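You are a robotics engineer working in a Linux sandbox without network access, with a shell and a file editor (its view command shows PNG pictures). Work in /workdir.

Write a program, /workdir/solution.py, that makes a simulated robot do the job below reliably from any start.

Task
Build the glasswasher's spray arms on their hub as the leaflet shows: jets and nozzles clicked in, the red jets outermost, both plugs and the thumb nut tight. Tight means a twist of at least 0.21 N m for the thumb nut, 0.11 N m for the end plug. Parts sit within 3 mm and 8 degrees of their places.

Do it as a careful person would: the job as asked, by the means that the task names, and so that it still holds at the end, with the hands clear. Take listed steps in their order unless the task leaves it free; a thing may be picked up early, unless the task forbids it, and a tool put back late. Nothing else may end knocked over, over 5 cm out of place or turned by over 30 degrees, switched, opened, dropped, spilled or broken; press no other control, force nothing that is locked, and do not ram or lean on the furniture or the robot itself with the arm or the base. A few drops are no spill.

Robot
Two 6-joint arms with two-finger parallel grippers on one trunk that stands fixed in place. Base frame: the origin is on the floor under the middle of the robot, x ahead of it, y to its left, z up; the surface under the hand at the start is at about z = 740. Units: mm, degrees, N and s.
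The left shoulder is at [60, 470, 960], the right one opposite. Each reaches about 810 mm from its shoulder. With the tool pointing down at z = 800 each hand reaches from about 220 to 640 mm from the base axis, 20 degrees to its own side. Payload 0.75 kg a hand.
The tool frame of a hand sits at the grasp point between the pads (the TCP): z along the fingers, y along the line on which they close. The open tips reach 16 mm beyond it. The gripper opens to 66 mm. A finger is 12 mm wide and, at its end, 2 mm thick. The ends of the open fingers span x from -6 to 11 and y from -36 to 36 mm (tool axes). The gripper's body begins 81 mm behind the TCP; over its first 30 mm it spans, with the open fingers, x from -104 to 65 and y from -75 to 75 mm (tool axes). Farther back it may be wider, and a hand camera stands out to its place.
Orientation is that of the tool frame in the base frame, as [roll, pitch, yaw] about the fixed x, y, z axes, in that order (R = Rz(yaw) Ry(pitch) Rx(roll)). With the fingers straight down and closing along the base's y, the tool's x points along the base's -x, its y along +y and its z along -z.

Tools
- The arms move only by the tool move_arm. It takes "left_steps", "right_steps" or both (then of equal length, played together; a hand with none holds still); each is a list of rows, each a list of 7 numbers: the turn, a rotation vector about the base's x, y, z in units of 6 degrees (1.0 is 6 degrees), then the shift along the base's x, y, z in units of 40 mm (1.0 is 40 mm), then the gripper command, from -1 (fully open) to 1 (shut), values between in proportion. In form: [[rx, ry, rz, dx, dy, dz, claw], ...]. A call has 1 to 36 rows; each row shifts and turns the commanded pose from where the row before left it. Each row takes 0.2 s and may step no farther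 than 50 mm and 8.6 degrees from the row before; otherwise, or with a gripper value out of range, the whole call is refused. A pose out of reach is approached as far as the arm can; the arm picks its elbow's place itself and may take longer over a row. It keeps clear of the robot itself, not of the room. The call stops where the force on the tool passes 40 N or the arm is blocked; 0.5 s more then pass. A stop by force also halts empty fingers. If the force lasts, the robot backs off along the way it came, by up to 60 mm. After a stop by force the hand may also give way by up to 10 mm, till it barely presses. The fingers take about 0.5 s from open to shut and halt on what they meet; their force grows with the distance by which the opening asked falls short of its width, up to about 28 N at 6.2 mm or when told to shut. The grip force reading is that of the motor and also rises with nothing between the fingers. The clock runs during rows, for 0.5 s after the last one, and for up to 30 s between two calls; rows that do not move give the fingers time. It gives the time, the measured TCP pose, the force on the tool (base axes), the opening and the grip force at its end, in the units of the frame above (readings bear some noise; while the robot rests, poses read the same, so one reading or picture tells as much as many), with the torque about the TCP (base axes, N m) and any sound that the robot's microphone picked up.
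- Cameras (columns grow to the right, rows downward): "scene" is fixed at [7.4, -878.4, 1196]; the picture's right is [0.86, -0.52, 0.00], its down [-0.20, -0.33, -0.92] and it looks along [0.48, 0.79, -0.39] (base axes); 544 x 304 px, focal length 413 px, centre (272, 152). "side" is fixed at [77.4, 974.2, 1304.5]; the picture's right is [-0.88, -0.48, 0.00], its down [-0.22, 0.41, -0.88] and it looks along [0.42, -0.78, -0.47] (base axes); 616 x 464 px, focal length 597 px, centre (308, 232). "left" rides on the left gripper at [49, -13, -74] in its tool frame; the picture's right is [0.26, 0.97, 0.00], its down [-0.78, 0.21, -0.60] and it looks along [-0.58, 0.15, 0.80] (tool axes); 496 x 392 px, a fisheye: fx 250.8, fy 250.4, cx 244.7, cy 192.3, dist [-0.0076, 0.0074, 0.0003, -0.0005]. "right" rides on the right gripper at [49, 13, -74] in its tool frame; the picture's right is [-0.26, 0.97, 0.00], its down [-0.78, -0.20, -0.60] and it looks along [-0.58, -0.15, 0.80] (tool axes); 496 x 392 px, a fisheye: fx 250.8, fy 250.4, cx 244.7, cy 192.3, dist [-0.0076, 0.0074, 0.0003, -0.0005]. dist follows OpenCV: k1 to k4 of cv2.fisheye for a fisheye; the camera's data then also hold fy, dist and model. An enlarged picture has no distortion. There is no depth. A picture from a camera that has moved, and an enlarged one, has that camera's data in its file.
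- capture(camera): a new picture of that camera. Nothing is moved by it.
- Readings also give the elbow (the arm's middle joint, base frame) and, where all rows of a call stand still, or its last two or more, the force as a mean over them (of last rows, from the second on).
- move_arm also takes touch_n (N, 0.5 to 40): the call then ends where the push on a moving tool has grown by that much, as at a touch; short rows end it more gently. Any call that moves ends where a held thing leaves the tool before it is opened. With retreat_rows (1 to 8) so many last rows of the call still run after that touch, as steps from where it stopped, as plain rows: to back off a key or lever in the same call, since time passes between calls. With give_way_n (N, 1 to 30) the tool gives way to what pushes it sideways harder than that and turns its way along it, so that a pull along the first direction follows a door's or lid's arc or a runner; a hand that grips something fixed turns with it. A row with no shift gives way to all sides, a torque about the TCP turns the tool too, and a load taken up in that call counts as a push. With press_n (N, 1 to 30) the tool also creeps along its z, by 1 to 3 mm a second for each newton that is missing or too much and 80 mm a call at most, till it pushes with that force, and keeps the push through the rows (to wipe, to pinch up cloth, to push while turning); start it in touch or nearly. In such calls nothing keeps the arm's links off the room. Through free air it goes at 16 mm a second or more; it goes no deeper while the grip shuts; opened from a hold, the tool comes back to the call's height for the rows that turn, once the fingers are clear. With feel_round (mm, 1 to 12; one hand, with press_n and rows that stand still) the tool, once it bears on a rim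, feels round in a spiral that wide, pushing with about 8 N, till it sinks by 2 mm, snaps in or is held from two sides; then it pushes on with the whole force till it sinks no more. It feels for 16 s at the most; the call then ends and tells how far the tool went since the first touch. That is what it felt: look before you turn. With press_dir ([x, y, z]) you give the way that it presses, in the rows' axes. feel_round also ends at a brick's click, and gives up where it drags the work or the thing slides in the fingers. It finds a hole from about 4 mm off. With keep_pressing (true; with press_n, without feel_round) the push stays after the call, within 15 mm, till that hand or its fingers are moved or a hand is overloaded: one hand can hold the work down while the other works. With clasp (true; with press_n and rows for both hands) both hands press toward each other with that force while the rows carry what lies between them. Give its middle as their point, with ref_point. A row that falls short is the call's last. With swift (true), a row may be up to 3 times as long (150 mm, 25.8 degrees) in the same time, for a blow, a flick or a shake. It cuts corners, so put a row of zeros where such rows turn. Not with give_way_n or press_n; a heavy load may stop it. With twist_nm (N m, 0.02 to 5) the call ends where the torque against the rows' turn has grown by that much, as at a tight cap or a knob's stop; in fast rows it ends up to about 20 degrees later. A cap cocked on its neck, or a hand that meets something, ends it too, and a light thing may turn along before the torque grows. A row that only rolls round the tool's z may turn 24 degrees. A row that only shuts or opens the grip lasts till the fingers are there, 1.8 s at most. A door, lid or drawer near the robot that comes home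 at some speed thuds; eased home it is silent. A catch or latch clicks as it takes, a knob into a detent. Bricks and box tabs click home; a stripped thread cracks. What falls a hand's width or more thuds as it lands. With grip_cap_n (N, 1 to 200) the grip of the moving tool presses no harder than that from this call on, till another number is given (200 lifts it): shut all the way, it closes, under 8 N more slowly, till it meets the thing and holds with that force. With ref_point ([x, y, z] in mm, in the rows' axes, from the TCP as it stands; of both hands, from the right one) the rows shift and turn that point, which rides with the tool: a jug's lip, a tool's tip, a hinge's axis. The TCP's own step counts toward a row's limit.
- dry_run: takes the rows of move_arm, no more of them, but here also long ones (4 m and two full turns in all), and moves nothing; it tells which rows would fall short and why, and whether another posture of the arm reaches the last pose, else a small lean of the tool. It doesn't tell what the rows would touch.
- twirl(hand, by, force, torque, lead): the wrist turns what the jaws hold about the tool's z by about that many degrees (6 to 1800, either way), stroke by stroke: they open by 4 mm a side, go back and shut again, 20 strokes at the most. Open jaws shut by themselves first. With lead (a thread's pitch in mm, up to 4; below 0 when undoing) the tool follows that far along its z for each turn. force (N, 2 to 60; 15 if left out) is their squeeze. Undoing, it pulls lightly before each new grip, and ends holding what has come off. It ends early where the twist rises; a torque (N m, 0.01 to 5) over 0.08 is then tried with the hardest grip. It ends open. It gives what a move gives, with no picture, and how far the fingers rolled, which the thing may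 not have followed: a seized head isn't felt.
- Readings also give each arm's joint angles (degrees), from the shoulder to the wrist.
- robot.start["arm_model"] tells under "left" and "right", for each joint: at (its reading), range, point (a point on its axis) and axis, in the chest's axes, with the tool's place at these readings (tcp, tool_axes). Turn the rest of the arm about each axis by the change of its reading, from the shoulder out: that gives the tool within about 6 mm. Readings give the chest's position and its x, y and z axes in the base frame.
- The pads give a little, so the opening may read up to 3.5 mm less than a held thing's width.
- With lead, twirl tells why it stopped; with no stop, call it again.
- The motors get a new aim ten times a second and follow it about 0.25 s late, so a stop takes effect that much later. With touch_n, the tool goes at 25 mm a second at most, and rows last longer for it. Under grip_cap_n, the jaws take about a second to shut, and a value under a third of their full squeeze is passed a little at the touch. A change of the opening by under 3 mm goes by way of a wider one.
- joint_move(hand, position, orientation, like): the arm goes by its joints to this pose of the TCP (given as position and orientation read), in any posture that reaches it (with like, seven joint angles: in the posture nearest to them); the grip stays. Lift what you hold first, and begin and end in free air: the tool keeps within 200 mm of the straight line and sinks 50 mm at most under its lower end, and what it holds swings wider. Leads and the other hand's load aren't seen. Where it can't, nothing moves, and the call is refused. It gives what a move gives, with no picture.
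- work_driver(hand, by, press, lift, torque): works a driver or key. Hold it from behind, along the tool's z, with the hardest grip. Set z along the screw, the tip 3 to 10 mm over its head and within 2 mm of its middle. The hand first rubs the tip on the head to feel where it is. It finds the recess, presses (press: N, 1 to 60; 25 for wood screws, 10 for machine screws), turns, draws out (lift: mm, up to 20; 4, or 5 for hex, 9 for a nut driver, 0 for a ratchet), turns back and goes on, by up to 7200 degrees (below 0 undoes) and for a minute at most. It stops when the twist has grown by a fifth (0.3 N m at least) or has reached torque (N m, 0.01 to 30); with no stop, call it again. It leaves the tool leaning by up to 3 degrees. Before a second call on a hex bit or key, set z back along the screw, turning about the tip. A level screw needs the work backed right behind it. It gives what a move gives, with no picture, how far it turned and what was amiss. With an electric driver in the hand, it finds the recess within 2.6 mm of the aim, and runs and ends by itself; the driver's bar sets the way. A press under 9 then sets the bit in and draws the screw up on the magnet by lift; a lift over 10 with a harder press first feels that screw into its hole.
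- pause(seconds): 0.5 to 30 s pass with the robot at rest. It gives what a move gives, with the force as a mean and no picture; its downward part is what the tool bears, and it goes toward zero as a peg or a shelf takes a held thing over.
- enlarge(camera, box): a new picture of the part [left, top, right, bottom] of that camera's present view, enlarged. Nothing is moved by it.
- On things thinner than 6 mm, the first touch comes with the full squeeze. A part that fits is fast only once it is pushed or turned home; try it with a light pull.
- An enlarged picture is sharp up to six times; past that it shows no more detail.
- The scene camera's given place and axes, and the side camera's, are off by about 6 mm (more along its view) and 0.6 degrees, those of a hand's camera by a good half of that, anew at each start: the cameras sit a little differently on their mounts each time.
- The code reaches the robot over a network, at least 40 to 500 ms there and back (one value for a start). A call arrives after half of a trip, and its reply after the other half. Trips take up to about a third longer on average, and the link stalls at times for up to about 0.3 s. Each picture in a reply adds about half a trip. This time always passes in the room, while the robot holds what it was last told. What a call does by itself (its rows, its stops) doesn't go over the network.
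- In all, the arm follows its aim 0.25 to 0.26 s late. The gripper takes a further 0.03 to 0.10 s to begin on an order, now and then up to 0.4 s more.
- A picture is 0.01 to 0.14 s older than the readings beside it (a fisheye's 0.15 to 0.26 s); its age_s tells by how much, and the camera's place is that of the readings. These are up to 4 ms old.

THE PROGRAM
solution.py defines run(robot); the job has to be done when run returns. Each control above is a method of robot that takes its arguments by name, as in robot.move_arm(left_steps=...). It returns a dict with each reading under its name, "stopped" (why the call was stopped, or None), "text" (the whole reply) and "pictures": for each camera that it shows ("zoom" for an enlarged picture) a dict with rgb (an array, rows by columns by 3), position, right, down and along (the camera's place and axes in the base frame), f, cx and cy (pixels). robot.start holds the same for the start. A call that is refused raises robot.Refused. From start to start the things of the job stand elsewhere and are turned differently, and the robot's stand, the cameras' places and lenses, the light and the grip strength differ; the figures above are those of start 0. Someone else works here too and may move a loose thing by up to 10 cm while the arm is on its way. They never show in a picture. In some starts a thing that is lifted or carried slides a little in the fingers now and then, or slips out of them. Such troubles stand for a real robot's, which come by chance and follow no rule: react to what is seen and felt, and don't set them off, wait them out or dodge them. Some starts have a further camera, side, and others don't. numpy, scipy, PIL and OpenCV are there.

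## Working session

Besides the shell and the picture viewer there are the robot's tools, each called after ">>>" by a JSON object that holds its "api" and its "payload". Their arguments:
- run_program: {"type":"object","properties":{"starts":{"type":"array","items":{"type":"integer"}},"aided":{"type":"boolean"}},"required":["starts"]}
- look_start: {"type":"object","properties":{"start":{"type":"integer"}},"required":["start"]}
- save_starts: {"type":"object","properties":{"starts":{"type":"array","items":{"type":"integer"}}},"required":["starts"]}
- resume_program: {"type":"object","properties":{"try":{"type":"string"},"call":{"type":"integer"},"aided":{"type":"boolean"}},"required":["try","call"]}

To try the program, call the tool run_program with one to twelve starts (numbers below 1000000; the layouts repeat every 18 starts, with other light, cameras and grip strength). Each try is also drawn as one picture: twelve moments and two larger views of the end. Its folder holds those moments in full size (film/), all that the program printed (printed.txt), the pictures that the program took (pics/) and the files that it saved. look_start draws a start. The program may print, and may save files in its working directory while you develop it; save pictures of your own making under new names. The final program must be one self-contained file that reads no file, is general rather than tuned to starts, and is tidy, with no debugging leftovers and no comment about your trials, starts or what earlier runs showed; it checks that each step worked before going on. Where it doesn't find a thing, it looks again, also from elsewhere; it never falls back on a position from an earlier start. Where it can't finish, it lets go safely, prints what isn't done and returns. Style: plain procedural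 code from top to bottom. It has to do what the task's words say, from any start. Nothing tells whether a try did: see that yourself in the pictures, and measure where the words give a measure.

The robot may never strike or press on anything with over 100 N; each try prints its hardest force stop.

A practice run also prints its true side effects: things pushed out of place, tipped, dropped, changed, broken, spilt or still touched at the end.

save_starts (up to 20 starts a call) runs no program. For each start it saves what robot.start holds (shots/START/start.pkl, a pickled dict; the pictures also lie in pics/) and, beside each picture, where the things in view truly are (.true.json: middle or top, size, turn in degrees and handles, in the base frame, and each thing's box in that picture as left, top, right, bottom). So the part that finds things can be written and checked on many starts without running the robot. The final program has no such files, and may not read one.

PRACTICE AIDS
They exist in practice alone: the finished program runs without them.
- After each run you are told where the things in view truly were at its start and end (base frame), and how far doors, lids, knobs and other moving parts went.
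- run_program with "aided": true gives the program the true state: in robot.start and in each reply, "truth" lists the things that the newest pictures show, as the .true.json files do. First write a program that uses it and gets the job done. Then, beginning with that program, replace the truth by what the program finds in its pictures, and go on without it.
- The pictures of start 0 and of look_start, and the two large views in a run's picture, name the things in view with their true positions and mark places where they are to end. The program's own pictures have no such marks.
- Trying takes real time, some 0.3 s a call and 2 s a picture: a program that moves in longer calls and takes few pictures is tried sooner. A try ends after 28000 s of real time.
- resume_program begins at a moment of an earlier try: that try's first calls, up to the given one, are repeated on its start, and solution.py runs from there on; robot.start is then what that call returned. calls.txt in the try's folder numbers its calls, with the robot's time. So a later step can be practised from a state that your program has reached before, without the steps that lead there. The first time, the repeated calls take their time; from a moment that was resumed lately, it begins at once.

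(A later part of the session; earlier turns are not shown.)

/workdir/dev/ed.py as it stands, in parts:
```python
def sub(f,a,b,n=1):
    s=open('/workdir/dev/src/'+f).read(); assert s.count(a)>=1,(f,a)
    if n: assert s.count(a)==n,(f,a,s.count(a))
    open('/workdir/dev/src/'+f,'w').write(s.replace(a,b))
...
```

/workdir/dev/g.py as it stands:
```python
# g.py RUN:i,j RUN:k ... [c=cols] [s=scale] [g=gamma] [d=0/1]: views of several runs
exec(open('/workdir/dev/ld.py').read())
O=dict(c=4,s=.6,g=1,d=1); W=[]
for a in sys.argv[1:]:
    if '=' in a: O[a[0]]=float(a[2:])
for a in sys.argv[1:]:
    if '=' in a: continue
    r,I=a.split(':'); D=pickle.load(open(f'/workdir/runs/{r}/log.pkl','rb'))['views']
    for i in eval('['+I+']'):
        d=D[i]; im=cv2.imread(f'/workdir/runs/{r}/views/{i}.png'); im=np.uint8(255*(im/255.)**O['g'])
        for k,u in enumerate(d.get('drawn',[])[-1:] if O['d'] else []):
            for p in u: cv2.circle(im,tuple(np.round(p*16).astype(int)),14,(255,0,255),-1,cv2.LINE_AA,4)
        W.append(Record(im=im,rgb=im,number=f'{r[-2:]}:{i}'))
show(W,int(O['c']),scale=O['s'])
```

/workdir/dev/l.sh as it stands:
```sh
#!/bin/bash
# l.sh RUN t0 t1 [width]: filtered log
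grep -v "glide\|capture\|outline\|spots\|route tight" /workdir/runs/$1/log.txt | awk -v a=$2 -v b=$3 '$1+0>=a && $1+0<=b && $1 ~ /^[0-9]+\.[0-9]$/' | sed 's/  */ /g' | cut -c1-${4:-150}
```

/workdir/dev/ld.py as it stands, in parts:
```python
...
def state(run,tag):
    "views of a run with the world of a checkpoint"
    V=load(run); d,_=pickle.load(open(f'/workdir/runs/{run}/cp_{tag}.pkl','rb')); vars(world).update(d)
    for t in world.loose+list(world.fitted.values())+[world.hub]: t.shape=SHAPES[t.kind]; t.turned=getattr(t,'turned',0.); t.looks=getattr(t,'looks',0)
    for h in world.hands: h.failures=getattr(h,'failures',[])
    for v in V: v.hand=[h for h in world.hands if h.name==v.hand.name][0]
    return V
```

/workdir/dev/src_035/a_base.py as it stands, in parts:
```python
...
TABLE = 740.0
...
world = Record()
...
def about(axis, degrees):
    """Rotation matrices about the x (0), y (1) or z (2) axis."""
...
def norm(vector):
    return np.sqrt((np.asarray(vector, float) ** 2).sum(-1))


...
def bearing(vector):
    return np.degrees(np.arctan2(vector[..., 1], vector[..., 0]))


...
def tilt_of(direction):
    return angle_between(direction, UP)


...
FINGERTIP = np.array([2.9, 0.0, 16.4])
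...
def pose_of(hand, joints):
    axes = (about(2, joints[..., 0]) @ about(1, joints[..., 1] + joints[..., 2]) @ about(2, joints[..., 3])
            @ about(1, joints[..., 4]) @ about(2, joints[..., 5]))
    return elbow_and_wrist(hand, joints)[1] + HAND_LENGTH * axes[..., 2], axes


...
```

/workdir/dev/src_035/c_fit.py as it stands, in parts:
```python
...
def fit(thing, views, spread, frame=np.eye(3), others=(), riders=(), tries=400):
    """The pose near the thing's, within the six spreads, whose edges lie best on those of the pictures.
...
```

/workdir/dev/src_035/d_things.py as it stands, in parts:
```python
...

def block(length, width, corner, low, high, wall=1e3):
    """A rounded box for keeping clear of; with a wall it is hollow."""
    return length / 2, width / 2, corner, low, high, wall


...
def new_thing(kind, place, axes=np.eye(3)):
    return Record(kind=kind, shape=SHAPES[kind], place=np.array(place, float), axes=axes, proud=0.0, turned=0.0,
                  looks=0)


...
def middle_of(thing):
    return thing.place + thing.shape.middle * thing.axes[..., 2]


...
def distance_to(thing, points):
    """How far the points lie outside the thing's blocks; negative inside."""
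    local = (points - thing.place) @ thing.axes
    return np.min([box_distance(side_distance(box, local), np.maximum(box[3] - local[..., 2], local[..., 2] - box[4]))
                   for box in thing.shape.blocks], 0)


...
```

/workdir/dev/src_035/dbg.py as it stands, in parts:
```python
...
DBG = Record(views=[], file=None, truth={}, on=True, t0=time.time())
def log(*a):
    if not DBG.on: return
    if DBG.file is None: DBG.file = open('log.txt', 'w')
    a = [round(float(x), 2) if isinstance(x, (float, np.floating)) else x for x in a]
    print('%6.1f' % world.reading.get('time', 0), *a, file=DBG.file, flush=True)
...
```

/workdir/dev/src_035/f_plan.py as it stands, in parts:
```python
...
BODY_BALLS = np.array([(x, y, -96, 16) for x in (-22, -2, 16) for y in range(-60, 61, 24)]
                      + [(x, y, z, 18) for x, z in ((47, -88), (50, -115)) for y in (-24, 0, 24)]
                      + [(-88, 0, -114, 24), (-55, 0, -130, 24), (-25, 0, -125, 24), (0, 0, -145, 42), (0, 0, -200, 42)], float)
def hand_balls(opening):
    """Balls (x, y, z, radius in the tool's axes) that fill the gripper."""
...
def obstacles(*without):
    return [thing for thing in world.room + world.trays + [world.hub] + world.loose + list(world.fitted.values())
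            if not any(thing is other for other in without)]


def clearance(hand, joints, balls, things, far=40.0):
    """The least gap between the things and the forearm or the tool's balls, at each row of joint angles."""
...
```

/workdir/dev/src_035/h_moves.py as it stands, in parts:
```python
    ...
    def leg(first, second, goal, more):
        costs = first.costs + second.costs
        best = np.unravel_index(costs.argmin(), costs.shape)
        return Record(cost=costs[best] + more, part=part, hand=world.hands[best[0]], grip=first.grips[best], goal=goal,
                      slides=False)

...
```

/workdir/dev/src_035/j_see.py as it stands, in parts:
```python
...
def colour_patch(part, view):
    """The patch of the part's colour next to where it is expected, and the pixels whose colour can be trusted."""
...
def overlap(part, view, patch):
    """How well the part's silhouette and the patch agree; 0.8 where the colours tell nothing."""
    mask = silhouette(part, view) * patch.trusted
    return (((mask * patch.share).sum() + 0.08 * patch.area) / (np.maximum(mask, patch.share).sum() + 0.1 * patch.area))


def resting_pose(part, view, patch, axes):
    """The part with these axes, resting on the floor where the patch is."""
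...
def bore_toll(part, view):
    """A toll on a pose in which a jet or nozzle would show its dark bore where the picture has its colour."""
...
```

```bash
cd /workdir; dev/l.sh 035_start55 865 1027 170 | grep -E "LEG|inspect|grip|RETRY|LOST|aside|held|thud" | head -n 40; sed -n '/1040.6 /,/1051.8/p' runs/035_start55/log.txt | cut -c1-200;  python3 dev/g.py 035_start55:155,156,157,224 c=4 s=0.6; dev/l.sh 035_start55 1406 1540 170 | head -n 50
```

```text
 869.7 inspect red jet v 124 [ 575.3 -192.6 742.5] d [1.3 1.4 2.5] tilt 0.33 sup 0.84 0.86
 874.7 grip 16.4 29.3
 879.4 held v 125 [-2.5 0.6 -1. ] [ 0.2 -0.1 -0.1] sup 0.66 toll 0.0
 887.0 inspect red jet v 126 [509.2 -29.5 742.9] d [-0.1 0.6 -0.5] tilt 0.38 sup 0.83 0.85
 887.0 LEG 6 red jet [509.2 -29.5 742.9] left [ 30. 3.5 264. 0. ] to [414.5 160.2 821. ] cost 2.26
 897.9 inspect red jet v 127 [510.2 -29. 741.5] d [ 1. 0.5 -1.3] tilt 0.4 sup 0.81 0.83
 904.2 grip 16.1 28.9
 909.2 held v 128 [-0.5 0. -0.6] [ 0.1 0.1 -0.1] sup 0.69 toll 0.0
 920.0 LEG 7 blue jet [ 366. -260. 744.] right [7.5 3.5 0. 0. ] to [393.7 2.7 821. ] cost 0.73
 934.0 inspect blue jet v 134 [ 365.2 -260. 768.9] d [-0.8 0. 24.9] tilt 178.96 sup 0.49 0.9
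 934.0 LEG 7 blue jet [ 366. -310. 744.] right [7.5 3.5 0. 0. ] to [393.7 2.7 821. ] cost 0.77
 945.7 inspect blue jet v 135 [ 366.1 -309.8 746.1] d [0.1 0.2 2.1] tilt 0.75 sup 0.87 0.85
 951.8 grip 16.7 28.9
 957.2 held v 136 [0.3 1.3 0.6] [ 0.1 0.3 -0. ] sup 0.76 toll 0.0
 970.3 held v 139 [-0.4 -0.2 0. ] [-0.1 -0. 0. ] sup 0.76 toll 0.0
 970.3 RETRY 7
 973.2 held v 142 [-0. -0. -0.2] [ 0. -0. 0.] sup 0.75 toll 0.0
 983.3 LEG 8 blue jet [ 336. -394. 740.] right [ 30. 3.5 300. 0. ] to [405.4 96.1 821.9] cost 1.85
 997.9 inspect blue jet v 148 [ 336.1 -395. 741.2] d [ 0.1 -1. 1.2] tilt 0.38 sup 0.75 0.85
1005.1 grip 16.4 29.2
1013.2 held v 149 [ 0. 1. -0.2] [-0.1 0.3 0.1] sup 0.54 toll 0.0
1026.4 LEG 9 blue jet [ 347. -190. 749.7] right [52.5 3.5 48. 0. ] to [386.3 -30.5 822.9] cost 9.96
1040.6   inspect blue jet v 155 [ 346.8 -190.1  751.3] d [-0.2 -0.1  1.7] tilt 90.35 sup 0.66 0.83
1044.3       glide [0.3 0.7 2.3] F [ 6.6  4.6 -3.6] 
1045.7       glide [2.6 0.8 5.7] F [6.8 3.5 0.1] 
1046.8       glide [2.7 0.6 5.5] F [ 1.5 -1.2  9.2] 
1048.5   grip 0.0 22.6
1050.0        move_arm  {'heard': 'thud, thud'}
1051.8       glide [ 6.1  3.7 22. ] F [0.1 0.  1.2] 
1406.8 carrier v 233 [396.6 48. 809.1] d [0.1 0.7 1.7] [ 0.4 -0.1 0.1] sup 0.74 1370
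1406.8 seated? 9 v 235 [ 0.1 -0.2 -0.3] tilt 0.27 sup 0.94 toll 0.0
1406.8 CHECKPOINT 9 call 707
1406.8 LEG 10 blue jet [404.4 127.5 823.1] left [ 15. 3.5 216. 0. ] to [404.4 127.5 823.1] cost 0.59
1419.9 inspect blue jet v 236 [402.3 99.8 823.4] d [ -2. -27.8 0.3] tilt 1.01 sup 0.73 0.74
1419.9 LEG 10 blue jet [402.3 99.8 823.4] left [ 7.5 3.5 168. 0. ] to [404.4 127.5 823.1] cost 0.74
1426.0 inspect blue jet v 237 [403.4 97.5 821.5] d [ 1.1 -2.3 -1.9] tilt 0.33 sup 0.88 0.66
1434.0 grip 16.4 28.9
1435.4 move_arm {'heard': 'pop'}
1439.7 held v 238 [0.4 0.5 0.2] [ 0. -0.3 -0. ] sup 0.9 toll 0.0
1439.7 carrier v 239 [399.2 51.4 807.6] d [2.5 3.4 0.3] [ 0.3 -0. 0.4] sup 0.69 545
1446.0 at 0 0 [0.2 0.1 1.5] pop [ 0.3 -1.5 1.8]
1447.0 move_arm {'heard': 'snap'}
1447.0 at 0 3 [-0.1 0.4 -2. ] pop snap [ 0.3 -0.7 3.8]
1451.6 carrier v 241 [399.2 50.6 807.6] d [-0. -0.8 0.3] [ 0.3 -0.2 0.8] sup 0.73 604
1451.6 seated? 10 v 243 [-0.3 -0.1 0.2] tilt 0.48 sup 0.9 toll 0.0
1451.6 PRESS 5 right [ 7.5 0. 48. 0. ] 0.05
1462.2 carrier v 244 [398.1 48.8 807.3] d [-1. -1.8 -0.1] [ 0.2 -0.4 0.1] sup 0.77 429
1462.2 seated? 5 v 246 [0.5 0.5 1.8] tilt 0.18 sup 0.87 toll 0.0
1479.5 carrier v 247 [398.7 48.9 807.3] d [ 0.5 0.2 -0.1] [ 0.2 -0.3 -0.4] sup 0.78 424
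1479.5 seated? 5 v 249 [0.4 0.6 1.7] tilt 0.23 sup 0.87 toll 0.0
1479.5 CHECKPOINT 5 call 751
1479.5 PRESS 6 left [ 7.5 0. 324. 0. ] 0.04
1489.9 carrier v 250 [399.5 51.3 807. ] d [ 0.8 2.4 -0.4] [-0.2 -0.2 -0.3] sup 0.77 462
1489.9 seated? 6 v 252 [-0.5 0.3 1.2] tilt 0.33 sup 0.91 toll 0.0
1507.5 carrier v 253 [399.7 50.6 807. ] d [ 0.2 -0.7 -0.4] [-0.2 -0.2 0.7] sup 0.77 456
1507.5 seated? 6 v 255 [-0.5 0.4 1.4] tilt 0.2 sup 0.9 toll 0.0
1507.5 CHECKPOINT 6 call 770
1507.5 PRESS 7 right [15. 0. 60. 0.] 0.07
1518.1 carrier v 256 [398.3 48.5 808.5] d [-1.4 -2.1 1.1] [ 0.3 -0.6 0.3] sup 0.79 495
1518.1 seated? 7 v 258 [0.4 0.2 0.7] tilt 0.26 sup 0.88 toll 0.0
1534.3 carrier v 259 [398.2 49.1 808.5] d [-0.1 0.7 1.1] [ 0.3 -0.6 1.1] sup 0.79 482
1534.3 seated? 7 v 261 [0.4 0.3 0.6] tilt 0.29 sup 0.86 toll 0.0
1534.3 CHECKPOINT 7 call 788
1534.3 PRESS 8 left [ 7.5 0. 312. 0. ] 0.04
```

View /workdir/dev/o.png

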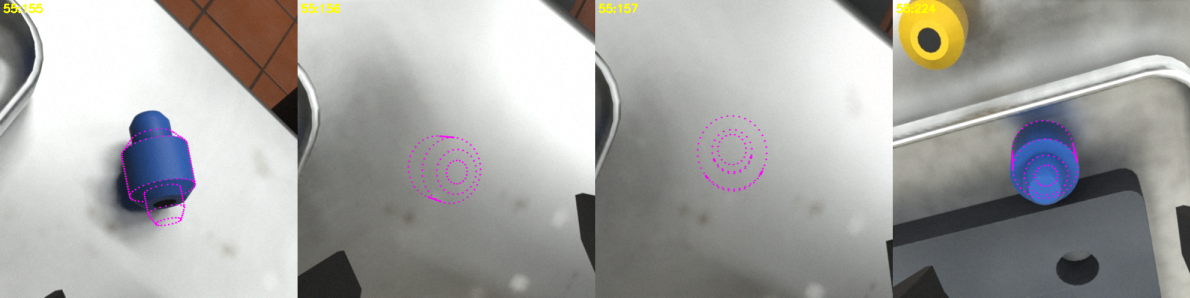

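```bash
cd /workdir; dev/l.sh 035_start56 1098 1660 150 | head -n 75; dev/l.sh 035_start57 1120 1500 150 | head -n 30
```

```text
1105.7 inspect nozzle v 209 [ 304.4 -559.7 752.7] d [0.3 0.2 0.3] tilt 89.74 sup 0.73 0.83
1112.3 grip 12.6 32.8
1119.9 held v 210 [ 1.4 0.6 -2.9] [0. 2.3 0.2] sup 0.59 toll 0.0
1126.3 inspect nozzle v 211 [387. -8. 748.3] d [ 0. 0.1 -0.5] tilt 90.61 sup 0.76 0.91
1126.3 LEG 16 nozzle [387. -8. 748.3] left [37.5 3.5 12. 0. ] to [ 377. -117.3 864.9] cost 4.38
1141.7 inspect nozzle v 212 [389.8 -10.1 749.3] d [ 2.8 -2.2 0.9] tilt 90.02 sup 0.78 0.89
1146.4 move_arm stopped in row 3 (left hand): the force on the tool passed its limit at 45 N (the readings are from after the stop); the commanded pos
1148.8 LEG 16 nozzle [389.8 -10.1 749.3] left [-45. 3.5 180. 0. ] to [ 377. -117.3 864.9] cost 5.94
1159.8 inspect nozzle v 213 [390.6 -8.5 749.8] d [0.9 1.7 0.5] tilt 90.32 sup 0.94 0.75
1165.6 UNSETTLED 5.37
1168.0 LEG 16 nozzle [390.6 -8.5 749.8] left [37.5 3.5 12. 0. ] to [ 377. -117.3 864.9] cost 6.35
1179.0 inspect nozzle v 214 [389.8 -10.1 749.2] d [-0.9 -1.7 -0.6] tilt 90.08 sup 0.82 0.89
1183.8 move_arm stopped in row 3 (left hand): the force on the tool passed its limit at 44 N (the readings are from after the stop); the commanded pos
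1186.2 LEG 16 nozzle [389.8 -10.1 749.2] right [45. 3.5 0. -6. ] to [ 377. -117.3 864.9] cost 7.38
1205.6 inspect nozzle v 215 [388. -7.4 747.2] d [-1.8 2.7 -2. ] tilt 90.08 sup 0.8 0.87
1211.7 grip 0.0 25.9
1214.6 LEG 16 nozzle [388. -7.4 747.2] right [-45. 3.5 180. 6. ] to [ 377. -117.3 864.9] cost 7.74
1226.2 inspect nozzle v 216 [389.9 -10.3 744.8] d [ 1.9 -2.9 -2.4] tilt 73.13 sup 0.0 0.08
1229.4 inspect nozzle v 217 [391.1 -5.5 746.4] d [ 3.1 1.9 -0.8] tilt 66.0 sup 0.0 0.08
1229.4 SURVEY
1290.4 LEG 16 nozzle [ 370. -160. 740.] right [ 37.5 3.5 348. 0. ] to [ 377.3 -119.3 863. ] cost 2.73
1303.5 inspect nozzle v 240 [ 381.1 -161.6 749.9] d [11.1 -1.6 9.9] tilt 91.97 sup 0.76 0.77
1303.5 LEG 16 nozzle [ 381.1 -161.6 749.9] right [-45. 3.5 348. 0. ] to [ 377.3 -119.3 863. ] cost 8.9
1311.5 inspect nozzle v 241 [ 379.9 -160.6 750. ] d [-1.2 1.1 0.1] tilt 90.8 sup 0.9 0.73
1318.8 grip 0.0 25.2
1321.8 LEG 16 nozzle [ 379.9 -160.6 750. ] left [-45. 3.5 348. -6. ] to [ 377.3 -119.3 863. ] cost 8.79
1337.0 inspect nozzle v 242 [ 391.5 -147.1 750.6] d [11.5 13.5 0.6] tilt 90.27 sup 0.74 0.72
1337.0 LEG 16 nozzle [ 391.5 -147.1 750.6] right [-52.5 3.5 12. 0. ] to [ 377.3 -119.3 863. ] cost 10.06
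1354.3 inspect nozzle v 243 [ 390. -146.6 749.7] d [-1.4 0.4 -0.9] tilt 90.47 sup 0.85 0.75
1360.5 UNSETTLED 4.32
1362.9 LEG 16 nozzle [ 390. -146.6 749.7] right [-45. 3.5 12. 12. ] to [ 377.3 -119.3 863. ] cost 12.37
1369.3 inspect nozzle v 244 [ 390.4 -146.5 749.2] d [ 0.4 0.1 -0.5] tilt 90.17 sup 0.95 0.76
1374.2 UNSETTLED 4.62
1376.7 LEG 16 nozzle [ 390.4 -146.5 749.2] right [-52.5 0. 24. 12. ] to [ 377.3 -119.3 863. ] cost 15.07
1382.9 inspect nozzle v 245 [ 389.9 -146.6 749.8] d [-0.5 -0.1 0.6] tilt 90.79 sup 0.88 0.74
1387.7 UNSETTLED 8.54
1390.1 LEG 16 nozzle [ 389.9 -146.6 749.8] right [-45. 3.5 12. 12. ] to [ 377.3 -119.3 863. ] cost 16.4
1396.5 inspect nozzle v 246 [ 390.5 -146.6 749.2] d [ 0.6 0. -0.6] tilt 90.22 sup 0.95 0.76
1401.7 UNSETTLED 4.86
1404.3 LEG None nozzle [ 390.5 -146.6 749.2] left [-60. 0. 24. 0.] to [390.6 -0. 747. ] cost 16.44
1420.6 inspect nozzle v 247 [ 390.5 -147. 750.8] d [-0. -0.4 1.6] tilt 90.74 sup 0.85 0.75
1425.8 UNSETTLED 6.17
1428.2 LEG None nozzle [ 390.5 -147. 750.8] left [-67.5 3.5 24. 0. ] to [390.6 -0. 747. ] cost 17.28
1433.8 inspect nozzle v 248 [ 392.5 -151. 749.9] d [ 2. -4. -0.9] tilt 90.24 sup 0.78 0.74
1439.0 UNSETTLED 5.3
1441.5 LEG 16 nozzle [ 392.5 -151. 749.9] right [-52.5 3.5 24. 12. ] to [ 377.3 -119.3 863. ] cost 18.5
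1457.2 inspect nozzle v 249 [ 399.4 -152.7 749.3] d [ 6.9 -1.6 -0.6] tilt 90.51 sup 0.91 0.71
1457.2 LEG 16 nozzle [ 399.4 -152.7 749.3] right [-52.5 3.5 24. 12. ] to [ 377.3 -119.3 863. ] cost 18.79
1465.0 inspect nozzle v 250 [ 399. -152.7 749.9] d [-0.4 -0. 0.7] tilt 91.31 sup 0.84 0.72
1470.1 UNSETTLED 7.8
1472.5 LEG 16 nozzle [ 399. -152.7 749.9] right [-45. 3.5 12. 12. ] to [ 377.3 -119.3 863. ] cost 20.38
1479.0 inspect nozzle v 251 [ 399.5 -152.8 749.5] d [ 0.5 -0. -0.4] tilt 90.57 sup 0.94 0.68
1485.2 UNSETTLED 5.31
1487.6 LEG 16 nozzle [ 399.5 -152.8 749.5] right [-52.5 3.5 24. 12. ] to [ 377.3 -119.3 863. ] cost 22.79
1493.7 inspect nozzle v 252 [ 398.7 -152.2 749.6] d [-0.8 0.6 0. ] tilt 91.29 sup 0.84 0.71
1497.8 UNSETTLED 8.37
1500.2 LEG 16 nozzle [ 398.7 -152.2 749.6] right [-52.5 3.5 24. 12. ] to [ 377.3 -119.3 863. ] cost 24.87
1505.5 inspect nozzle v 253 [ 399.1 -152.6 749.6] d [ 0.5 -0.5 0. ] tilt 91.11 sup 0.86 0.7
1511.3 UNSETTLED 8.87
1513.8 LEG None nozzle [ 399.1 -152.6 749.6] left [ 0. 1.5 132. 96. ] to [302.5 12.5 747. ] cost 25.76
1528.9 STUCK left [ -52.4 66.9 64.4 -111.6 30. -52.2] [ -52.5 68.5 65. -111.4 30. -51.5]
1531.2 STUCK left [ -52.4 67. 64.4 -111.4 30.2 -51.9] [ -52.5 68.5 65. -111.4 30. -51.5]
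1533.6 SURVEY
1592.4 LEG 16 nozzle [ 388. -158. 740.] right [ 45. 3.5 348. 0. ] to [ 377. -119.3 864. ] cost 8.12
1606.3 inspect nozzle v 276 [ 398.9 -153.6 749.9] d [10.9 4.4 9.9] tilt 90.39 sup 0.75 0.72
1606.3 LEG None nozzle [ 398.9 -153.6 749.9] left [-60. 3.5 48. 0. ] to [450. 0. 740.] cost 21.1
1623.4 inspect nozzle v 277 [ 399.6 -153.2 750.3] d [0.6 0.4 0.4] tilt 90.47 sup 0.81 0.75
1628.7 UNSETTLED 5.98
1631.1 LEG None nozzle [ 399.6 -153.2 750.3] left [ 0. 1.5 336. -102. ] to [390.6 -0. 747. ] cost 20.41
1640.7 inspect nozzle v 278 [ 400.8 -154.9 751. ] d [ 1.2 -1.7 0.7] tilt 90.03 sup 0.75 0.73
1647.2 grip 19.5 33.2
1651.4 held v 279 [-0.9 -0.8 1.9] [-1. -0.1 0.2] sup 0.27 toll 0.0
1658.0 inspect nozzle v 280 [395.1 -5.7 748.6] d [ 4. -3.8 -0.5] tilt 90.75 sup 0.78 0.76
1658.0 Traceback (most recent call last):
1658.0 cpu 227.32 MB 286 wall 2263.1
1120.8 at 13 0 [ 1.1 -0.6 11.5] [-0.7 0.7 0.4]
1122.1 at 0 0 [ 1.3 -1.6 0.3] [0.1 0.5 3.6]
1126.3 carrier v 188 [419.2 58.9 742.2] d [0.1 0.9 0.5] [-0.3 0.2 0. ] sup 0.86 292
1126.3 seated? 17 v 190 [ 0.3 -0.2 -0.4] tilt 0.44 sup 0.81 toll 0.0
1126.3 CHECKPOINT 17 call 659
1126.3 LEG None thumb nut [628. 60. 740.] left [-52.5 0. 108. 0. ] slide to [571.6 80.5 740. ] cost 9.07
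1136.1 inspect thumb nut v 191 [628.4 58. 740.9] d [ 0.4 -2. 0.9] tilt 0.31 sup 0.87 0.89
1149.4 inspect thumb nut v 192 [566.4 81.7 739.9] d [-0.4 0.4 -1. ] tilt 1.13 sup 0.0 0.07
1149.4 SURVEY
1215.9 LEG None thumb nut [628. 60. 740.] left [-52.5 0. 108. 0. ] slide to [571.6 80.5 740. ] cost 9.07
1228.3 inspect thumb nut v 215 [628. 58.3 740.9] d [-0. -1.7 0.9] tilt 2.93 sup 0.78 0.89
1242.3 inspect thumb nut v 216 [565.8 82.1 739.7] d [-0.1 0.1 -1.2] tilt 2.72 sup 0.0 0.07
1242.3 SURVEY
1308.9 LEG None thumb nut [628. 60. 740.] left [-52.5 0. 108. 0. ] slide to [571.6 80.5 740. ] cost 9.07
1321.2 inspect thumb nut v 239 [628.5 58.1 741. ] d [ 0.5 -1.9 1. ] tilt 0.25 sup 0.86 0.9
1335.1 inspect thumb nut v 240 [576.3 81.7 757.5] d [ 9.3 2.3 16.5] tilt 96.87 sup 0.0 0.1
1335.1 SURVEY
1401.6 LEG None thumb nut [628. 60. 740.] left [-52.5 0. 108. 0. ] slide to [571.6 80.5 740. ] cost 9.07
1413.8 inspect thumb nut v 263 [628.6 58. 741.1] d [ 0.6 -2. 1.1] tilt 0.21 sup 0.87 0.89
1428.0 inspect thumb nut v 264 [565.5 93.6 752.1] d [-1.5 13.2 11. ] tilt 53.92 sup 0.0 0.09
1428.0 SURVEY
1494.5 LEG None thumb nut [628. 60. 740.] left [-52.5 0. 108. 0. ] slide to [571.6 80.5 740. ] cost 9.07
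```

```bash
cd /workdir; python3 dev/g.py 035_start56:209,210,211,212,213,214,215,241,244,246,278,280 c=6 s=0.5; sed -n '/1141.7 /,/1186.2/p' runs/035_start56/log.txt | grep -E "glide" | cut -c1-100;  sed -n '/1205.6 /,/1214.6/p;/1311.5 /,/1321.8/p;/1354.3 /,/1376.7/p' runs/035_start56/log.txt | grep -E "glide" | cut -c1-100; dev/l.sh 035_start56 1098 1099 150; sed -n '/1136.1 /,/1149.4/p' runs/035_start57/log.txt | cut -c1-120; grep "thumb nut" runs/035_start57/log.txt | head -n 1; grep -A14 "lS-52\|\[-52.5" runs/0[23]*_start{21,39}/log.txt | cut -c1-150 | head -n 20
```

```text
1143.2       glide [ 0.8 -1.9  4. ] F [-4.4  6.6  7.7] 
1144.2       glide [ 0.5 -2.4  4.3] F [-1.8  2.  15.1] 
1145.2       glide [ 0.6 -2.5  4.3] F [-1.8  2.5 15.3] 
1147.2       glide [-7.6  2.2 11.1] F [-0.4  1.3 -1. ] 
1148.8       glide [ 1.3  2.1 -2.3] F [ 2.5 -2.  -3.1] 
1162.6       glide [-0.4 -1.9  2. ] F [-1.3  1.8  2.2] 
1163.4       glide [-0.6 -1.   1. ] F [-0.9 -0.3  0.3] 
1164.6       glide [-2.2 -4.2  4.4] F [-3.2  4.5  3.5] 
1165.6       glide [-1.8 -4.6  4.5] F [-1.9  0.2  8.4] 
1168.0       glide [ 2.8  3.9 -2.8] F [ 1.2 -2.6 -3.2] 
1180.7       glide [-1.4 -3.4  4.4] F [-5.4  6.5  9. ] 
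1181.7       glide [-0.1 -2.5  4.2] F [-2.8  5.3 14.8] 
1182.7       glide [-0.1 -2.5  4.6] F [-3.8  3.8 19.2] 
1184.6       glide [-10.3   1.8  11.9] F [ 0.   0.8 -1.2] 
1186.2       glide [ 1.8  3.2 -2.9] F [ 1.8 -2.  -2.7] 
1207.5       glide [-0.4  1.9  2.9] F [-1.4 -6.6  2.8] 
1208.3       glide [-0.5 -0.7 -0.7] F [-0.1  2.2  0.7] 
1209.2       glide [-1.6  2.3  5. ] F [-4.1 -7.5  5. ] 
1210.2       glide [-1.3  2.5  5. ] F [-3.9 -5.1  6. ] 
1214.6       glide [ 1.3 -1.8 -2.9] F [ 0.4  0.1 -2.7] 
1314.4       glide [-1.   3.1  4.2] F [-0.6  1.4  2.3] 
1315.4       glide [-0.9  1.4  2. ] F [-0.4  1.7  1.3] 
1316.6       glide [-2.7  1.5  1.1] F [-2.7 -1.7  2.9] 
1317.4       glide [-2.3  1.8  1. ] F [-2.4  0.2  3.7] 
1321.8       glide [ 2.6 -0.8  1.6] F [ 0.9  2.1 -2.5] 
1357.3       glide [-0.1  4.   5.1] F [-1.1 -2.2  1.9] 
1358.3       glide [-0.3  0.5  1.4] F [0.1 0.8 1.5] 
1359.5       glide [-2.6  2.7  4.9] F [-7.1 -6.1  9.4] 
1360.5       glide [-2.4  3.1  4.8] F [-9.8 -6.9 13. ] 
1362.9       glide [ 2.9 -2.6 -5.2] F [ 2.1  2.9 -3.3] 
1372.3       glide [0.8 2.5 3. ] F [-0.8 -1.1  2.2] 
1373.1       glide [0.8 0.7 1.1] F [-0.3  0.   1.4] 
1374.2       glide [-2.9  2.9  5.1] F [-12.3  -8.7  16.7] 
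1376.7       glide [ 1.6 -1.2 -1. ] F [ 1.1  2.4 -3. ] 
1136.1   inspect thumb nut v 191 [628.4  58.  740.9] d [ 0.4 -2.   0.9] tilt 0.31 sup 0.87 0.89
1138.1       glide [-0.1  1.5  1.5] F [-5.8  3.7  1.6] 
1139.4       glide [0.1 0.5 0.2] F [-4.1  2.3  2.6] 
1140.4       glide [ 1.  -1.1  1.9] F [-0.6  0.8  7.9] [-0.  0. -4.]
1141.7       glide [-4.7  1.5 -9. ] F [ 7.6 -3.4  1.1] [-1.4  0.6 -4. ]
1143.0       glide [-5.4 -1.3 -9.6] F [ 5.4 -3.8  0.9] [-1.4  0.6 -4. ]
1144.4       glide [-4.7  0.7 -9.6] F [ 5.8 -2.8 -0.2] [-1.4  0.6 -4. ]
1147.6       glide [-0.3  0.5  0.3] F [ 4.1 -1.9 -2.4] 
1149.4   inspect thumb nut v 192 [566.4  81.7 739.9] d [-0.4  0.4 -1. ] tilt 1.13 sup 0.0 0.07
  62.0 spots thumb nut [7.7 3.7] [array([628.,  60.]), array([ 624., -112.])]
```

View /workdir/dev/o.png

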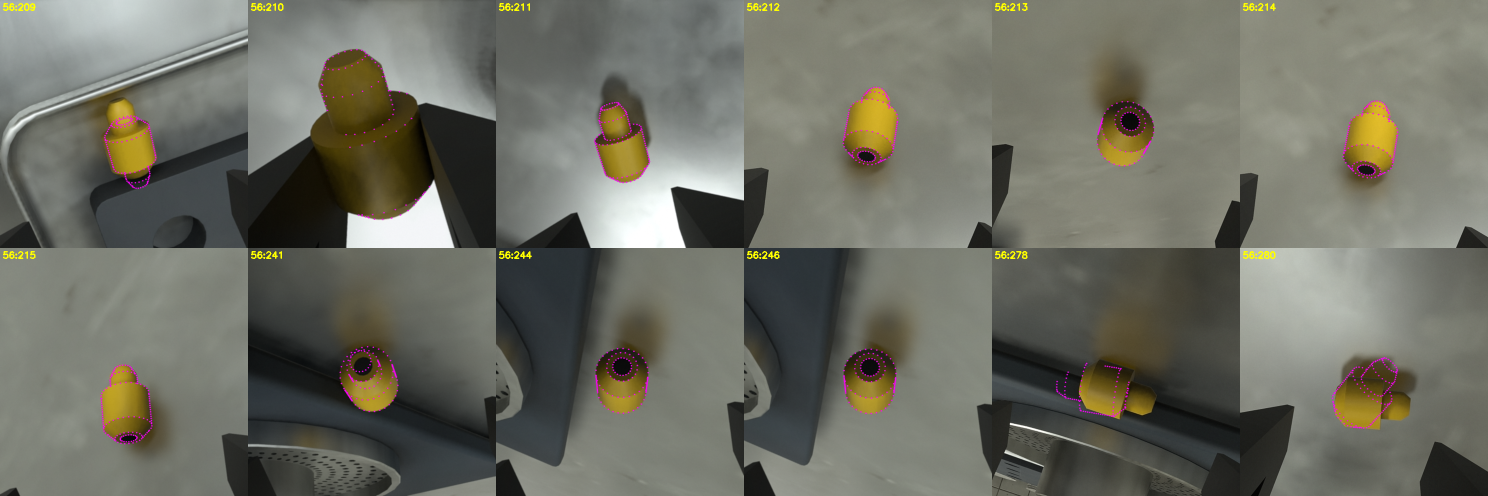

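```bash
cd /workdir; cat > /tmp/b1.py <<'E'
exec(open('dev/ld.py').read())
for run,cp,ts in (('035_start56',15,(1144.2,1145.2,1165.6,1182.7,1210.2,1317.4,1360.5,1374.2,1387.7,1425.8,1511.3)),('035_start55',8,(1046.8,1361.2))):
    state(run,cp)
    for t in ts:
        e=min(DBG.extra,key=lambda e:abs(e['t']-t)); h=[h for h in world.hands if h.name==e['hand']][0]; q=e['q']+h.offset; p,R=pose_of(h,q)
        B=hand_balls(22 if '56' in run else 26); P=p+B[:,:3]@R.T; low=P[:,2]-B[:,3]; k=low.argmin(); kb=len(B)-len(BODY_BALLS)+low[-len(BODY_BALLS):].argmin()
        g=[(clearance(h,q[None],B,[o])[0],o.kind) for o in obstacles()]
        tip=p+R@FINGERTIP
        print(t,e['hand'],'tip',tip,'z',R[:,2].round(2)*10,'x',R[:,0].round(2)*10,'y_z %.2f'%R[2,1],'low %.1f'%low[k],B[k],'body %.1f'%low[kb],B[kb],[(round(a),b) for a,b in sorted(g)[:3]],'F',np.array(e['F']),'M',np.array(e['M'])*100)
E
python3 /tmp/b1.py
```

```text
1144.2 left tip [370.6   5.9 759.4] z [ 6.1 -5.2 -6. ] x [ 3.7 -4.9  7.9] y_z -0.10 low 741.9 [ -88.    0. -114.   24.] body 741.9 [ -88.    0. -114.   24.] [(19, 'crossbar'), (19, 'mat tray'), (38, 'thumb nut')] F [-1.8  2.  15.1] M [170. 173. -12.]
1145.2 left tip [370.7   5.8 759.4] z [ 6.1 -5.2 -6. ] x [ 3.7 -4.8  7.9] y_z -0.10 low 741.6 [ -88.    0. -114.   24.] body 741.6 [ -88.    0. -114.   24.] [(19, 'crossbar'), (19, 'mat tray'), (38, 'thumb nut')] F [-1.8  2.5 15.3] M [166. 167. -24.]
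1165.6 left tip [378.   -1.2 751.2] z [ 6.6 -3.6 -6.6] x [-3.4  6.4 -6.9] y_z 0.30 low 744.3 [  7.1 -12.1  15.6   0.9] body 765.0 [ 47. -24. -88.  18.] [(21, 'mat tray'), (24, 'crossbar'), (26, 'thumb nut')] F [-1.9  0.2  8.4] M [-3. 16. -9.]
1182.7 left tip [370.    5.9 759.5] z [ 6.1 -5.2 -6. ] x [ 3.8 -4.7  8. ] y_z -0.09 low 741.3 [ -88.    0. -114.   24.] body 741.3 [ -88.    0. -114.   24.] [(18, 'crossbar'), (19, 'mat tray'), (38, 'thumb nut')] F [-3.8  3.8 19.2] M [209. 220.  20.]
1210.2 right tip [376.2   7.5 749.2] z [ 7.  -2.9 -6.5] x [ 4. -6.  7.] y_z -0.31 low 742.0 [-1.4 12.1 15.6  0.9] body 746.4 [ -88.    0. -114.   24.] [(8, 'crossbar'), (20, 'mat tray'), (27, 'thumb nut')] F [-3.9 -5.1  6. ] M [-10.   8.  -8.]
1317.4 right tip [ 362.3 -153.7  747.7] z [ 6.4 -3.3 -6.9] x [-6.9  1.3 -7.1] y_z -0.14 low 742.6 [ 7.1 12.1 15.6  0.9] body 767.0 [ 47.  24. -88.  18.] [(0, 'hub'), (13, 'rinse arm'), (16, 'scrap screen')] F [-2.4  0.2  3.7] M [-7.  7. -4.]
1360.5 right tip [ 373.2 -151.4  751.4] z [ 7.3 -1.6 -6.6] x [-6.1 -6.  -5.3] y_z -0.53 low 742.3 [ 7.1 12.1 15.6  0.9] body 766.2 [ 47.  24. -88.  18.] [(2, 'hub'), (11, 'crossbar'), (12, 'scrap screen')] F [-9.8 -6.9 13. ] M [-6. 21.  5.]
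1374.2 right tip [ 372.9 -150.6  751.2] z [ 7.4  0.3 -6.7] x [-4.5 -7.2 -5.3] y_z -0.52 low 742.3 [ 7.1 12.1 15.6  0.9] body 767.3 [ 47.  24. -88.  18.] [(2, 'hub'), (7, 'wash arm'), (11, 'scrap screen')] F [-12.3  -8.7  16.7] M [-15.  27.   4.]
1387.7 right tip [ 369.3 -149.8  752.4] z [ 7.4 -2.  -6.4] x [-5.1 -8.  -3.3] y_z -0.69 low 742.2 [ 7.1 12.1 15.6  0.9] body 763.0 [ 16.  60. -96.  16.] [(5, 'crossbar'), (7, 'hub'), (16, 'scrap screen')] F [-10.6  -7.5  14.5] M [-13.  20. -14.]
1425.8 left tip [ 375.8 -159.3  755. ] z [ 7.  -3.7 -6. ] x [-6.6 -6.6 -3.6] y_z -0.71 low 744.4 [ 7.1 12.1 15.6  0.9] body 759.6 [ 16.  60. -96.  16.] [(6, 'scrap screen'), (9, 'hub'), (9, 'crossbar')] F [-4.5  6.8  9.8] M [ 5.  8. -7.]
1511.3 right tip [ 377.7 -151.8  752.2] z [ 7.  -3.2 -6.4] x [-6.3 -7.  -3.4] y_z -0.69 low 742.0 [ 7.1 12.1 15.6  0.9] body 762.7 [ 16.  60. -96.  16.] [(6, 'hub'), (12, 'scrap screen'), (14, 'rinse arm')] F [-13.3  -4.8  16.8] M [-18.  29. -14.]
1046.8 right tip [ 360.3 -175.4  753.7] z [-7.5 -1.  -6.5] x [-3.1 -8.2  4.9] y_z 0.58 low 742.9 [ -1.4 -14.1  15.6   0.9] body 763.3 [-22. -60. -96.  16.] [(1, 'blue jet'), (7, 'wash arm'), (12, 'end plug')] F [ 1.5 -1.2  9.2] M [ -6. -13.   5.]
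1361.2 right tip [ 349.5 -167.1  750.6] z [ 5.7 -5.3 -6.3] x [ 1.6 -6.8  7.1] y_z -0.30 low 742.8 [-1.4 14.1 15.6  0.9] body 743.9 [ -88.    0. -114.   24.] [(7, 'blue jet'), (8, 'crossbar'), (9, 'wash arm')] F [-4.7  1.9  9.7] M [-15.  17. -12.]
```

```bash
cd /workdir; cat > /tmp/b2.py <<'E'
exec(open('dev/ld.py').read())
g=new_thing("ground",[0,0,TABLE]); print(distance_to(g,np.array([[370,0,742.],[600,0,742],[370,600,742]])))
E
python3 /tmp/b2.py; for d in runs/0*_start{3,21,39}; do [ -f $d/log.txt ] && { echo $d; grep -E "LEG .* thumb nut" $d/log.txt | cut -c1-150| head -n 5; }; done 2>/dev/null | tail -n 24; echo; grep -h -A9 "LEG.*slide" runs/0{29,33,35}_*/log.txt | grep -E "LEG.*slide" | grep -v hub | cut -c1-140 | awk '{$1="";print}' | sort | uniq -c | sort -rn | head -n 20
```

```text
[130.   2.   2.]
runs/014_start3
runs/017_start3
runs/018_start3
runs/019_start3
runs/020_start3
runs/021_start3
runs/022_start3
runs/028_start21
1219.4 LEG 18 thumb nut [626.  62. 740.] left [ 52.5   0.  300.    0. ]  to [418.5  58.4 879.7] cost 5.86
runs/033_start39
1341.8 LEG 18 thumb nut [628.  60. 740.] left [ 60.    3.5 300.    0. ]  to [416.4  61.6 879.4] cost 9.86

     13  LEG None thumb nut [628. 60. 740.] left [-52.5 0. 108. 0. ] slide to [571.6 80.5 740. ] cost 9.07
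      6  LEG None thumb nut [626. 60. 740.] left [-52.5 0. 108. 0. ] slide to [569.6 80.5 740. ] cost 8.93
      1  LEG None wash arm [660.8 129.4 739.5] left [ 30. 0. 336. 0.] slide to [530.8 129.4 739.5] cost 5.43
      1  LEG None wash arm [659.2 128.6 741.9] left [ 37.5 0. 348. 0. ] slide to [529.2 128.6 741.9] cost 5.23
      1  LEG None wash arm [654.5 161.5 738.7] left [ 30. 0. 336. 0.] slide to [569.9 192.3 738.7] cost 5.02
      1  LEG None wash arm [653.8 162. 738.5] left [ 30. 0. 336. 0.] slide to [606.8 179.1 738.5] cost 5.93
      1  LEG None wash arm [643.8 60.3 735.1] left [ 37.5 0. 312. 0. ] slide to [521.6 104.7 735.1] cost 6.12
      1  LEG None wash arm [643.4 60.2 734.9] left [ 37.5 0. 324. 0. ] slide to [553.4 60.2 734.9] cost 6.98
```

```bash
cd /workdir; python3 - <<'E'
exec(open('/workdir/dev/ed.py').read())
sub('d_things.py','high, wall=1e3)','high, wall=np.inf)',2)
E
cat > /tmp/b3.py <<'E'
exec(open('dev/ld.py').read())
_fit=fit
for run,cp,kind,cases in (('035_start56',15,'nozzle',((209,[304.4,-559.7,752.7]),(278,[400.8,-154.9,751]),(280,[395,-5.7,748.6]))),('035_start55',8,'blue jet',((155,[346.8,-190.1,751.3]),))):
    V=state(run,cp)
    for n,pl in cases:
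        v=V[n]; part=min([p for p in world.loose if p.kind==kind],key=lambda p:norm(p.place-pl)); part.place=np.array(pl,float); part.axes=about(1,90) 
        patch=colour_patch(part,v); others=[world.hub,*world.fitted.values()]
        print(run,n)
        out=[]
        for yaw in range(0,360,20):
            pose=resting_pose(part,v,patch,about(2,yaw)@about(1,90)); o0=overlap(pose,v,patch)
            r=fit(pose,[v],[2.5,2.5,2,10,10,0],pose.axes,others,tries=300)
            out.append((r.support+overlap(r,v,patch)-bore_toll(r,v),yaw,o0,r.support,overlap(r,v,patch),bore_toll(r,v),bearing(r.axes[:,2]),tilt_of(r.axes[:,2]),middle_of(r)[2]))
        for o in sorted(out,reverse=True)[:7]: print('   ',' '.join('%7.2f'%x for x in o))
E
python3 /tmp/b3.py
```

```text
035_start56 209
       1.56  340.00    0.68    0.73    0.83    0.00   -0.98   89.80  752.68
       1.55    0.00    0.79    0.72    0.83    0.00   -0.86   89.77  752.66
       1.55   20.00    0.77    0.72    0.83    0.00   -0.77   89.80  752.74
       1.02  200.00    0.74    0.30    0.72    0.00 -153.86   90.26  750.56
       1.02  220.00    0.65    0.31    0.71    0.00 -153.12   89.25  749.99
       0.93  180.00    0.74    0.28    0.65    0.00  176.34  110.15  750.96
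       0.90  260.00    0.51    0.41    0.49    0.00  -95.72   96.95  753.05
035_start56 278
       1.45  180.00    0.59    0.72    0.73    0.00 -168.08   90.01  750.85
       1.45  200.00    0.59    0.72    0.73    0.00 -167.89   90.04  750.83
       1.44  160.00    0.62    0.71    0.73    0.00 -168.32   89.98  750.79
       1.22  220.00    0.58    0.50    0.72    0.00 -152.75   93.87  751.04
       0.96    0.00    0.56    0.40    0.56    0.00    9.63   90.50  750.71
       0.92  240.00    0.57    0.33    0.59    0.00 -100.88   85.19  748.69
       0.92  300.00    0.56    0.35    0.57    0.00  -58.10   91.54  747.46
035_start56 280
       1.55  180.00    0.73    0.79    0.76    0.00 -167.22   90.66  748.45
       1.54  200.00    0.72    0.78    0.76    0.00 -166.75   90.79  748.31
       1.54  220.00    0.76    0.78    0.76    0.00 -166.16   91.20  748.42
       1.14  240.00    0.74    0.41    0.72    0.00 -112.22   81.88  746.25
       1.10   20.00    0.74    0.43    0.67    0.00   11.27   92.63  749.31
       1.09  260.00    0.70    0.41    0.68    0.00  -97.62   90.38  746.97
       1.06   40.00    0.76    0.34    0.72    0.00   49.27   91.20  747.92
035_start55 155
       1.49   20.00    0.78    0.65    0.84    0.00   43.91   89.80  749.84
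       1.49   40.00    0.85    0.65    0.84    0.00   44.07   89.83  749.88
       1.48   60.00    0.77    0.64    0.83    0.00   45.50   90.18  750.76
       1.14  220.00    0.73    0.46    0.69    0.00 -135.06   87.93  747.68
       1.10  260.00    0.71    0.38    0.71    0.00  -95.52   88.03  750.18
       1.06  100.00    0.66    0.41    0.65    0.00  120.14  110.35  746.77
       1.06  200.00    0.75    0.34    0.72    0.00 -168.48   93.57  751.34
```

```bash
cd /workdir; dev/l.sh 035_start55 60 420 150 | grep -vE "spots|carrier|held" | head -n 30; python3 - <<'E'
import re,glob,numpy as np
L=[]
for f in glob.glob('/workdir/runs/029_*/log.txt')+glob.glob('/workdir/runs/03[35]_*/log.txt'):
    last=None;leg=None
    for l in open(f):
        if ' LEG ' in l: leg=l
        if ' glide ' in l: v=re.findall(r'\[([^\]]*)\]',l); last=(np.array(v[0].split(),float),np.array(v[1].split(),float))
        if '   grip ' in l: L.append((last[0][2],np.hypot(*last[0][:2]),last[1][2],float(l.split()[2]),f[14:25],l.split()[0],' '.join(leg.split()[2:5])))
A=np.array([a[:4] for a in L]); print(len(A),np.percentile(A[:,0],[1,10,50,90,99]),np.percentile(A[:,1],[50,90,99]))
for a in sorted(L,reverse=True)[:14]: print(np.round(a[:4],1),*a[4:])
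print('empty');
for a in L:
    if a[3]<5: print(np.round(a[:4],1),*a[4:])
E
```

```text
 63.9 calibration 5884 2141 [-1.6 0.1 -0.5 3.7 -0.7 -1.5 -1.8 3. 2.6 -0.1 -0.2 -0.1 -0.3 -0.2 -0.1 -0.3 1.1 0.4 5. 1.8 -3.9 0. 0. 0. ] [0.7 1.3 2.1 0.
 63.9 CHECKPOINT survey call 35
 63.9 site (np.float64(5.594909475956565), array([400. , 60. , 742.6])) [1.5]
 63.9 LEG None red jet [380. -46. 740.] right [ 7.5 0. 48. 0. ] to [ 480. -160. 740.] cost 0.45
 94.4 inspect red jet v 22 [379.7 -44.7 742.2] d [-0.3 1.3 2.2] tilt 0.58 sup 0.9 0.87
 101.5 grip 16.4 29.2
 113.8 inspect red jet v 24 [ 479.6 -160.5 742.3] d [-0.2 0.5 -0.2] tilt 0.49 sup 0.92 0.86
 113.8 LEG None spacer sleeve [542. 138. 740.] left [ 15. 0. 324. 0.] to [550. 180. 740.] cost 0.58
 124.1 inspect spacer sleeve v 25 [542.1 140. 741.7] d [0.1 2. 1.7] tilt 1.18 sup 0.84 0.83
 128.9 grip 28.5 29.3
 141.2 inspect spacer sleeve v 27 [551.4 177.1 741.5] d [-0. -1. -0.5] tilt 1.22 sup 0.83 0.8
 141.2 LEG None thrust washer [344. 202. 740.] left [ 0. 0. 252. 0.] to [380. 510. 740.] cost 1.45
 146.0 inspect thrust washer v 28 [342.8 201.1 740.6] d [-1.2 -0.9 0.6] tilt 0.73 sup 0.84 0.89
 151.1 grip 28.8 29.3
 166.7 inspect thrust washer v 30 [378.5 510.7 740.2] d [-0.1 0. -0.8] tilt 1.29 sup 0.91 0.91
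 166.7 LEG None hub [545.9 -0.6 742.6] left [ 45. 0. 276. 0.] slide to [400. 60. 742.6] cost 3.07
 172.1 inspect hub v 31 [547.4 -1.8 743.1] d [ 1.5 -1.2 0.5] tilt 0.17 sup 0.62 
 178.8 grip 35.6 29.2
 194.8 inspect hub v 32 [400.1 51.8 742.2] d [-0. -7. -0.9] tilt 0.2 sup 0.66 
 194.8 site (np.float64(1.9651055989429558), array([400.1, 51.8, 742.2])) [0.]
 194.8 LEG None blue jet [ 432. -150. 740.] right [ 7.5 0. 36. 0. ] to [ 480. -110. 740.] cost 0.29
 205.5 inspect blue jet v 33 [ 431.9 -150.4 740.4] d [-0.1 -0.4 0.4] tilt 5.84 sup 0.0 0.07
 208.6 inspect blue jet v 34 [ 430.6 -150.4 739.9] d [-1.4 -0.4 -0.1] tilt 5.33 sup 0.0 0.07
 208.6 SURVEY
 275.8 LEG None blue jet [312. -40. 740.] right [ 0. 0. 24. 0.] to [ 350. -180. 740.] cost 0.6
 292.7 inspect blue jet v 57 [298.2 -35.6 750.1] d [-13.8 4.4 10.1] tilt 89.69 sup 0.56 0.92
 292.7 LEG None blue jet [298.2 -35.6 750.1] right [90. 0. 12. 0.] to [ 341.9 -188.1 749. ] cost 2.53
 301.1 inspect blue jet v 58 [298.6 -35.7 750.3] d [ 0.5 -0.1 0.2] tilt 89.7 sup 0.54 0.93
 307.5 grip 16.4 28.9
 320.3 inspect blue jet v 60 [ 347. -190. 749.7] d [ 4.1 -1.2 -2.4] tilt 89.95 sup 0.6 0.92
1020 [-2.8  -0.91  0.3   1.4   2.3 ] [0.89442719 1.48660687 2.89480499]
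[5.5 2.8 9.2 0. ] 035_start55 1048.5 9 blue jet
[5.  2.8 6.  0. ] 035_start56 1211.7 16 nozzle [389.8
[ 4.2  1.3  6.7 16.4] 035_start55 1326.7 None blue jet
[ 3.4  3.5  6.1 15.8] 029_start30 1022.5 6 red jet
[ 2.7  1.8  1.3 16.4] 033_start47 1040.7 None blue jet
[ 2.7  0.6  1.1 28.2] 029_start28 254.8 None thrust washer
[ 2.6  2.9  6.8 12.7] 033_start42 1580.8 16 nozzle [443.1
[ 2.5  2.6  6.8 12.6] 035_start58 1179.7 16 nozzle [
[ 2.4  0.5  1.6 16.4] 035_start55 844.7 5 red jet
[ 2.3  1.6 16.1 12.6] 035_start56 1112.3 None nozzle [
[ 2.3  1.1  2.6 35.7] 033_start39 138.3 None hub [452.
[ 2.3  0.9  0.8 23.3] 035_start57 251.2 3 end plug
[ 2.3  0.9  0.6 16.5] 033_start50 948.1 9 blue jet
[ 2.3  0.6  2.2 12.9] 033_start48 1301.3 None nozzle [630.8
empty
[5.  2.8 6.  0. ] 035_start56 1211.7 16 nozzle [389.8
[1.  2.9 3.7 0. ] 035_start56 1318.8 16 nozzle [
[ 1.8  3.2 -1.   0. ] 033_start51 992.6 10 blue jet
[5.5 2.8 9.2 0. ] 035_start55 1048.5 9 blue jet
```

```bash
cd /workdir; cat > /tmp/b4.py <<'E'
exec(open('dev/ld.py').read())
V=state('035_start55','survey')
jet=min(world.loose,key=lambda p:norm(p.place-[432,-150,740]))
last={}
for e in DBG.extra:
    if e['t']>206: break
    h=[h for h in world.hands if h.name==e['hand']][0]; q=e['q']+h.offset
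    if e['t']>64 and h.name in last:
        path=np.linspace(last[h.name],q,12); g=clearance(h,path,hand_balls(40),[jet],100)
        if g.min()<40: print(e['t'],h.name,pose_of(h,q)[0],pose_of(h,q)[1][:,2]*10,round(g.min(),1),round(g[-1],1))
    last[h.name]=q
E
python3 /tmp/b4.py; python3 dev/g.py 035_start55:22,24,31,32 c=4 s=0.6; ls runs/035_start55/film | head -n 3
```

```text
105.9 right [ 480.3 -160.3  788.6] [ 1.1  0.7 -9.9] 21 25
107.9 right [ 480.4 -161.5  768.1] [ 1.1  0.6 -9.9] 18 18
109.1 right [ 481.  -161.4  766.9] [ 1.2  0.7 -9.9] 17 17
110.3 right [ 480.7 -161.6  767.1] [ 1.2  0.7 -9.9] 17 17
111.8 right [ 480.3 -161.7  767.2] [ 1.1  0.6 -9.9] 17 17
113.8 right [ 473.6 -166.7  809.4] [ 1.1  0.6 -9.9] 17 34
119.5 right [ 339.7 -557.8  980.6] [-1.8  0.3 -9.8] 34 100
205.5 right [ 429.2 -152.1  811.2] [ 1.   0.8 -9.9] 33 33
00_0s.png
01_59s.png
02_167s.png
```

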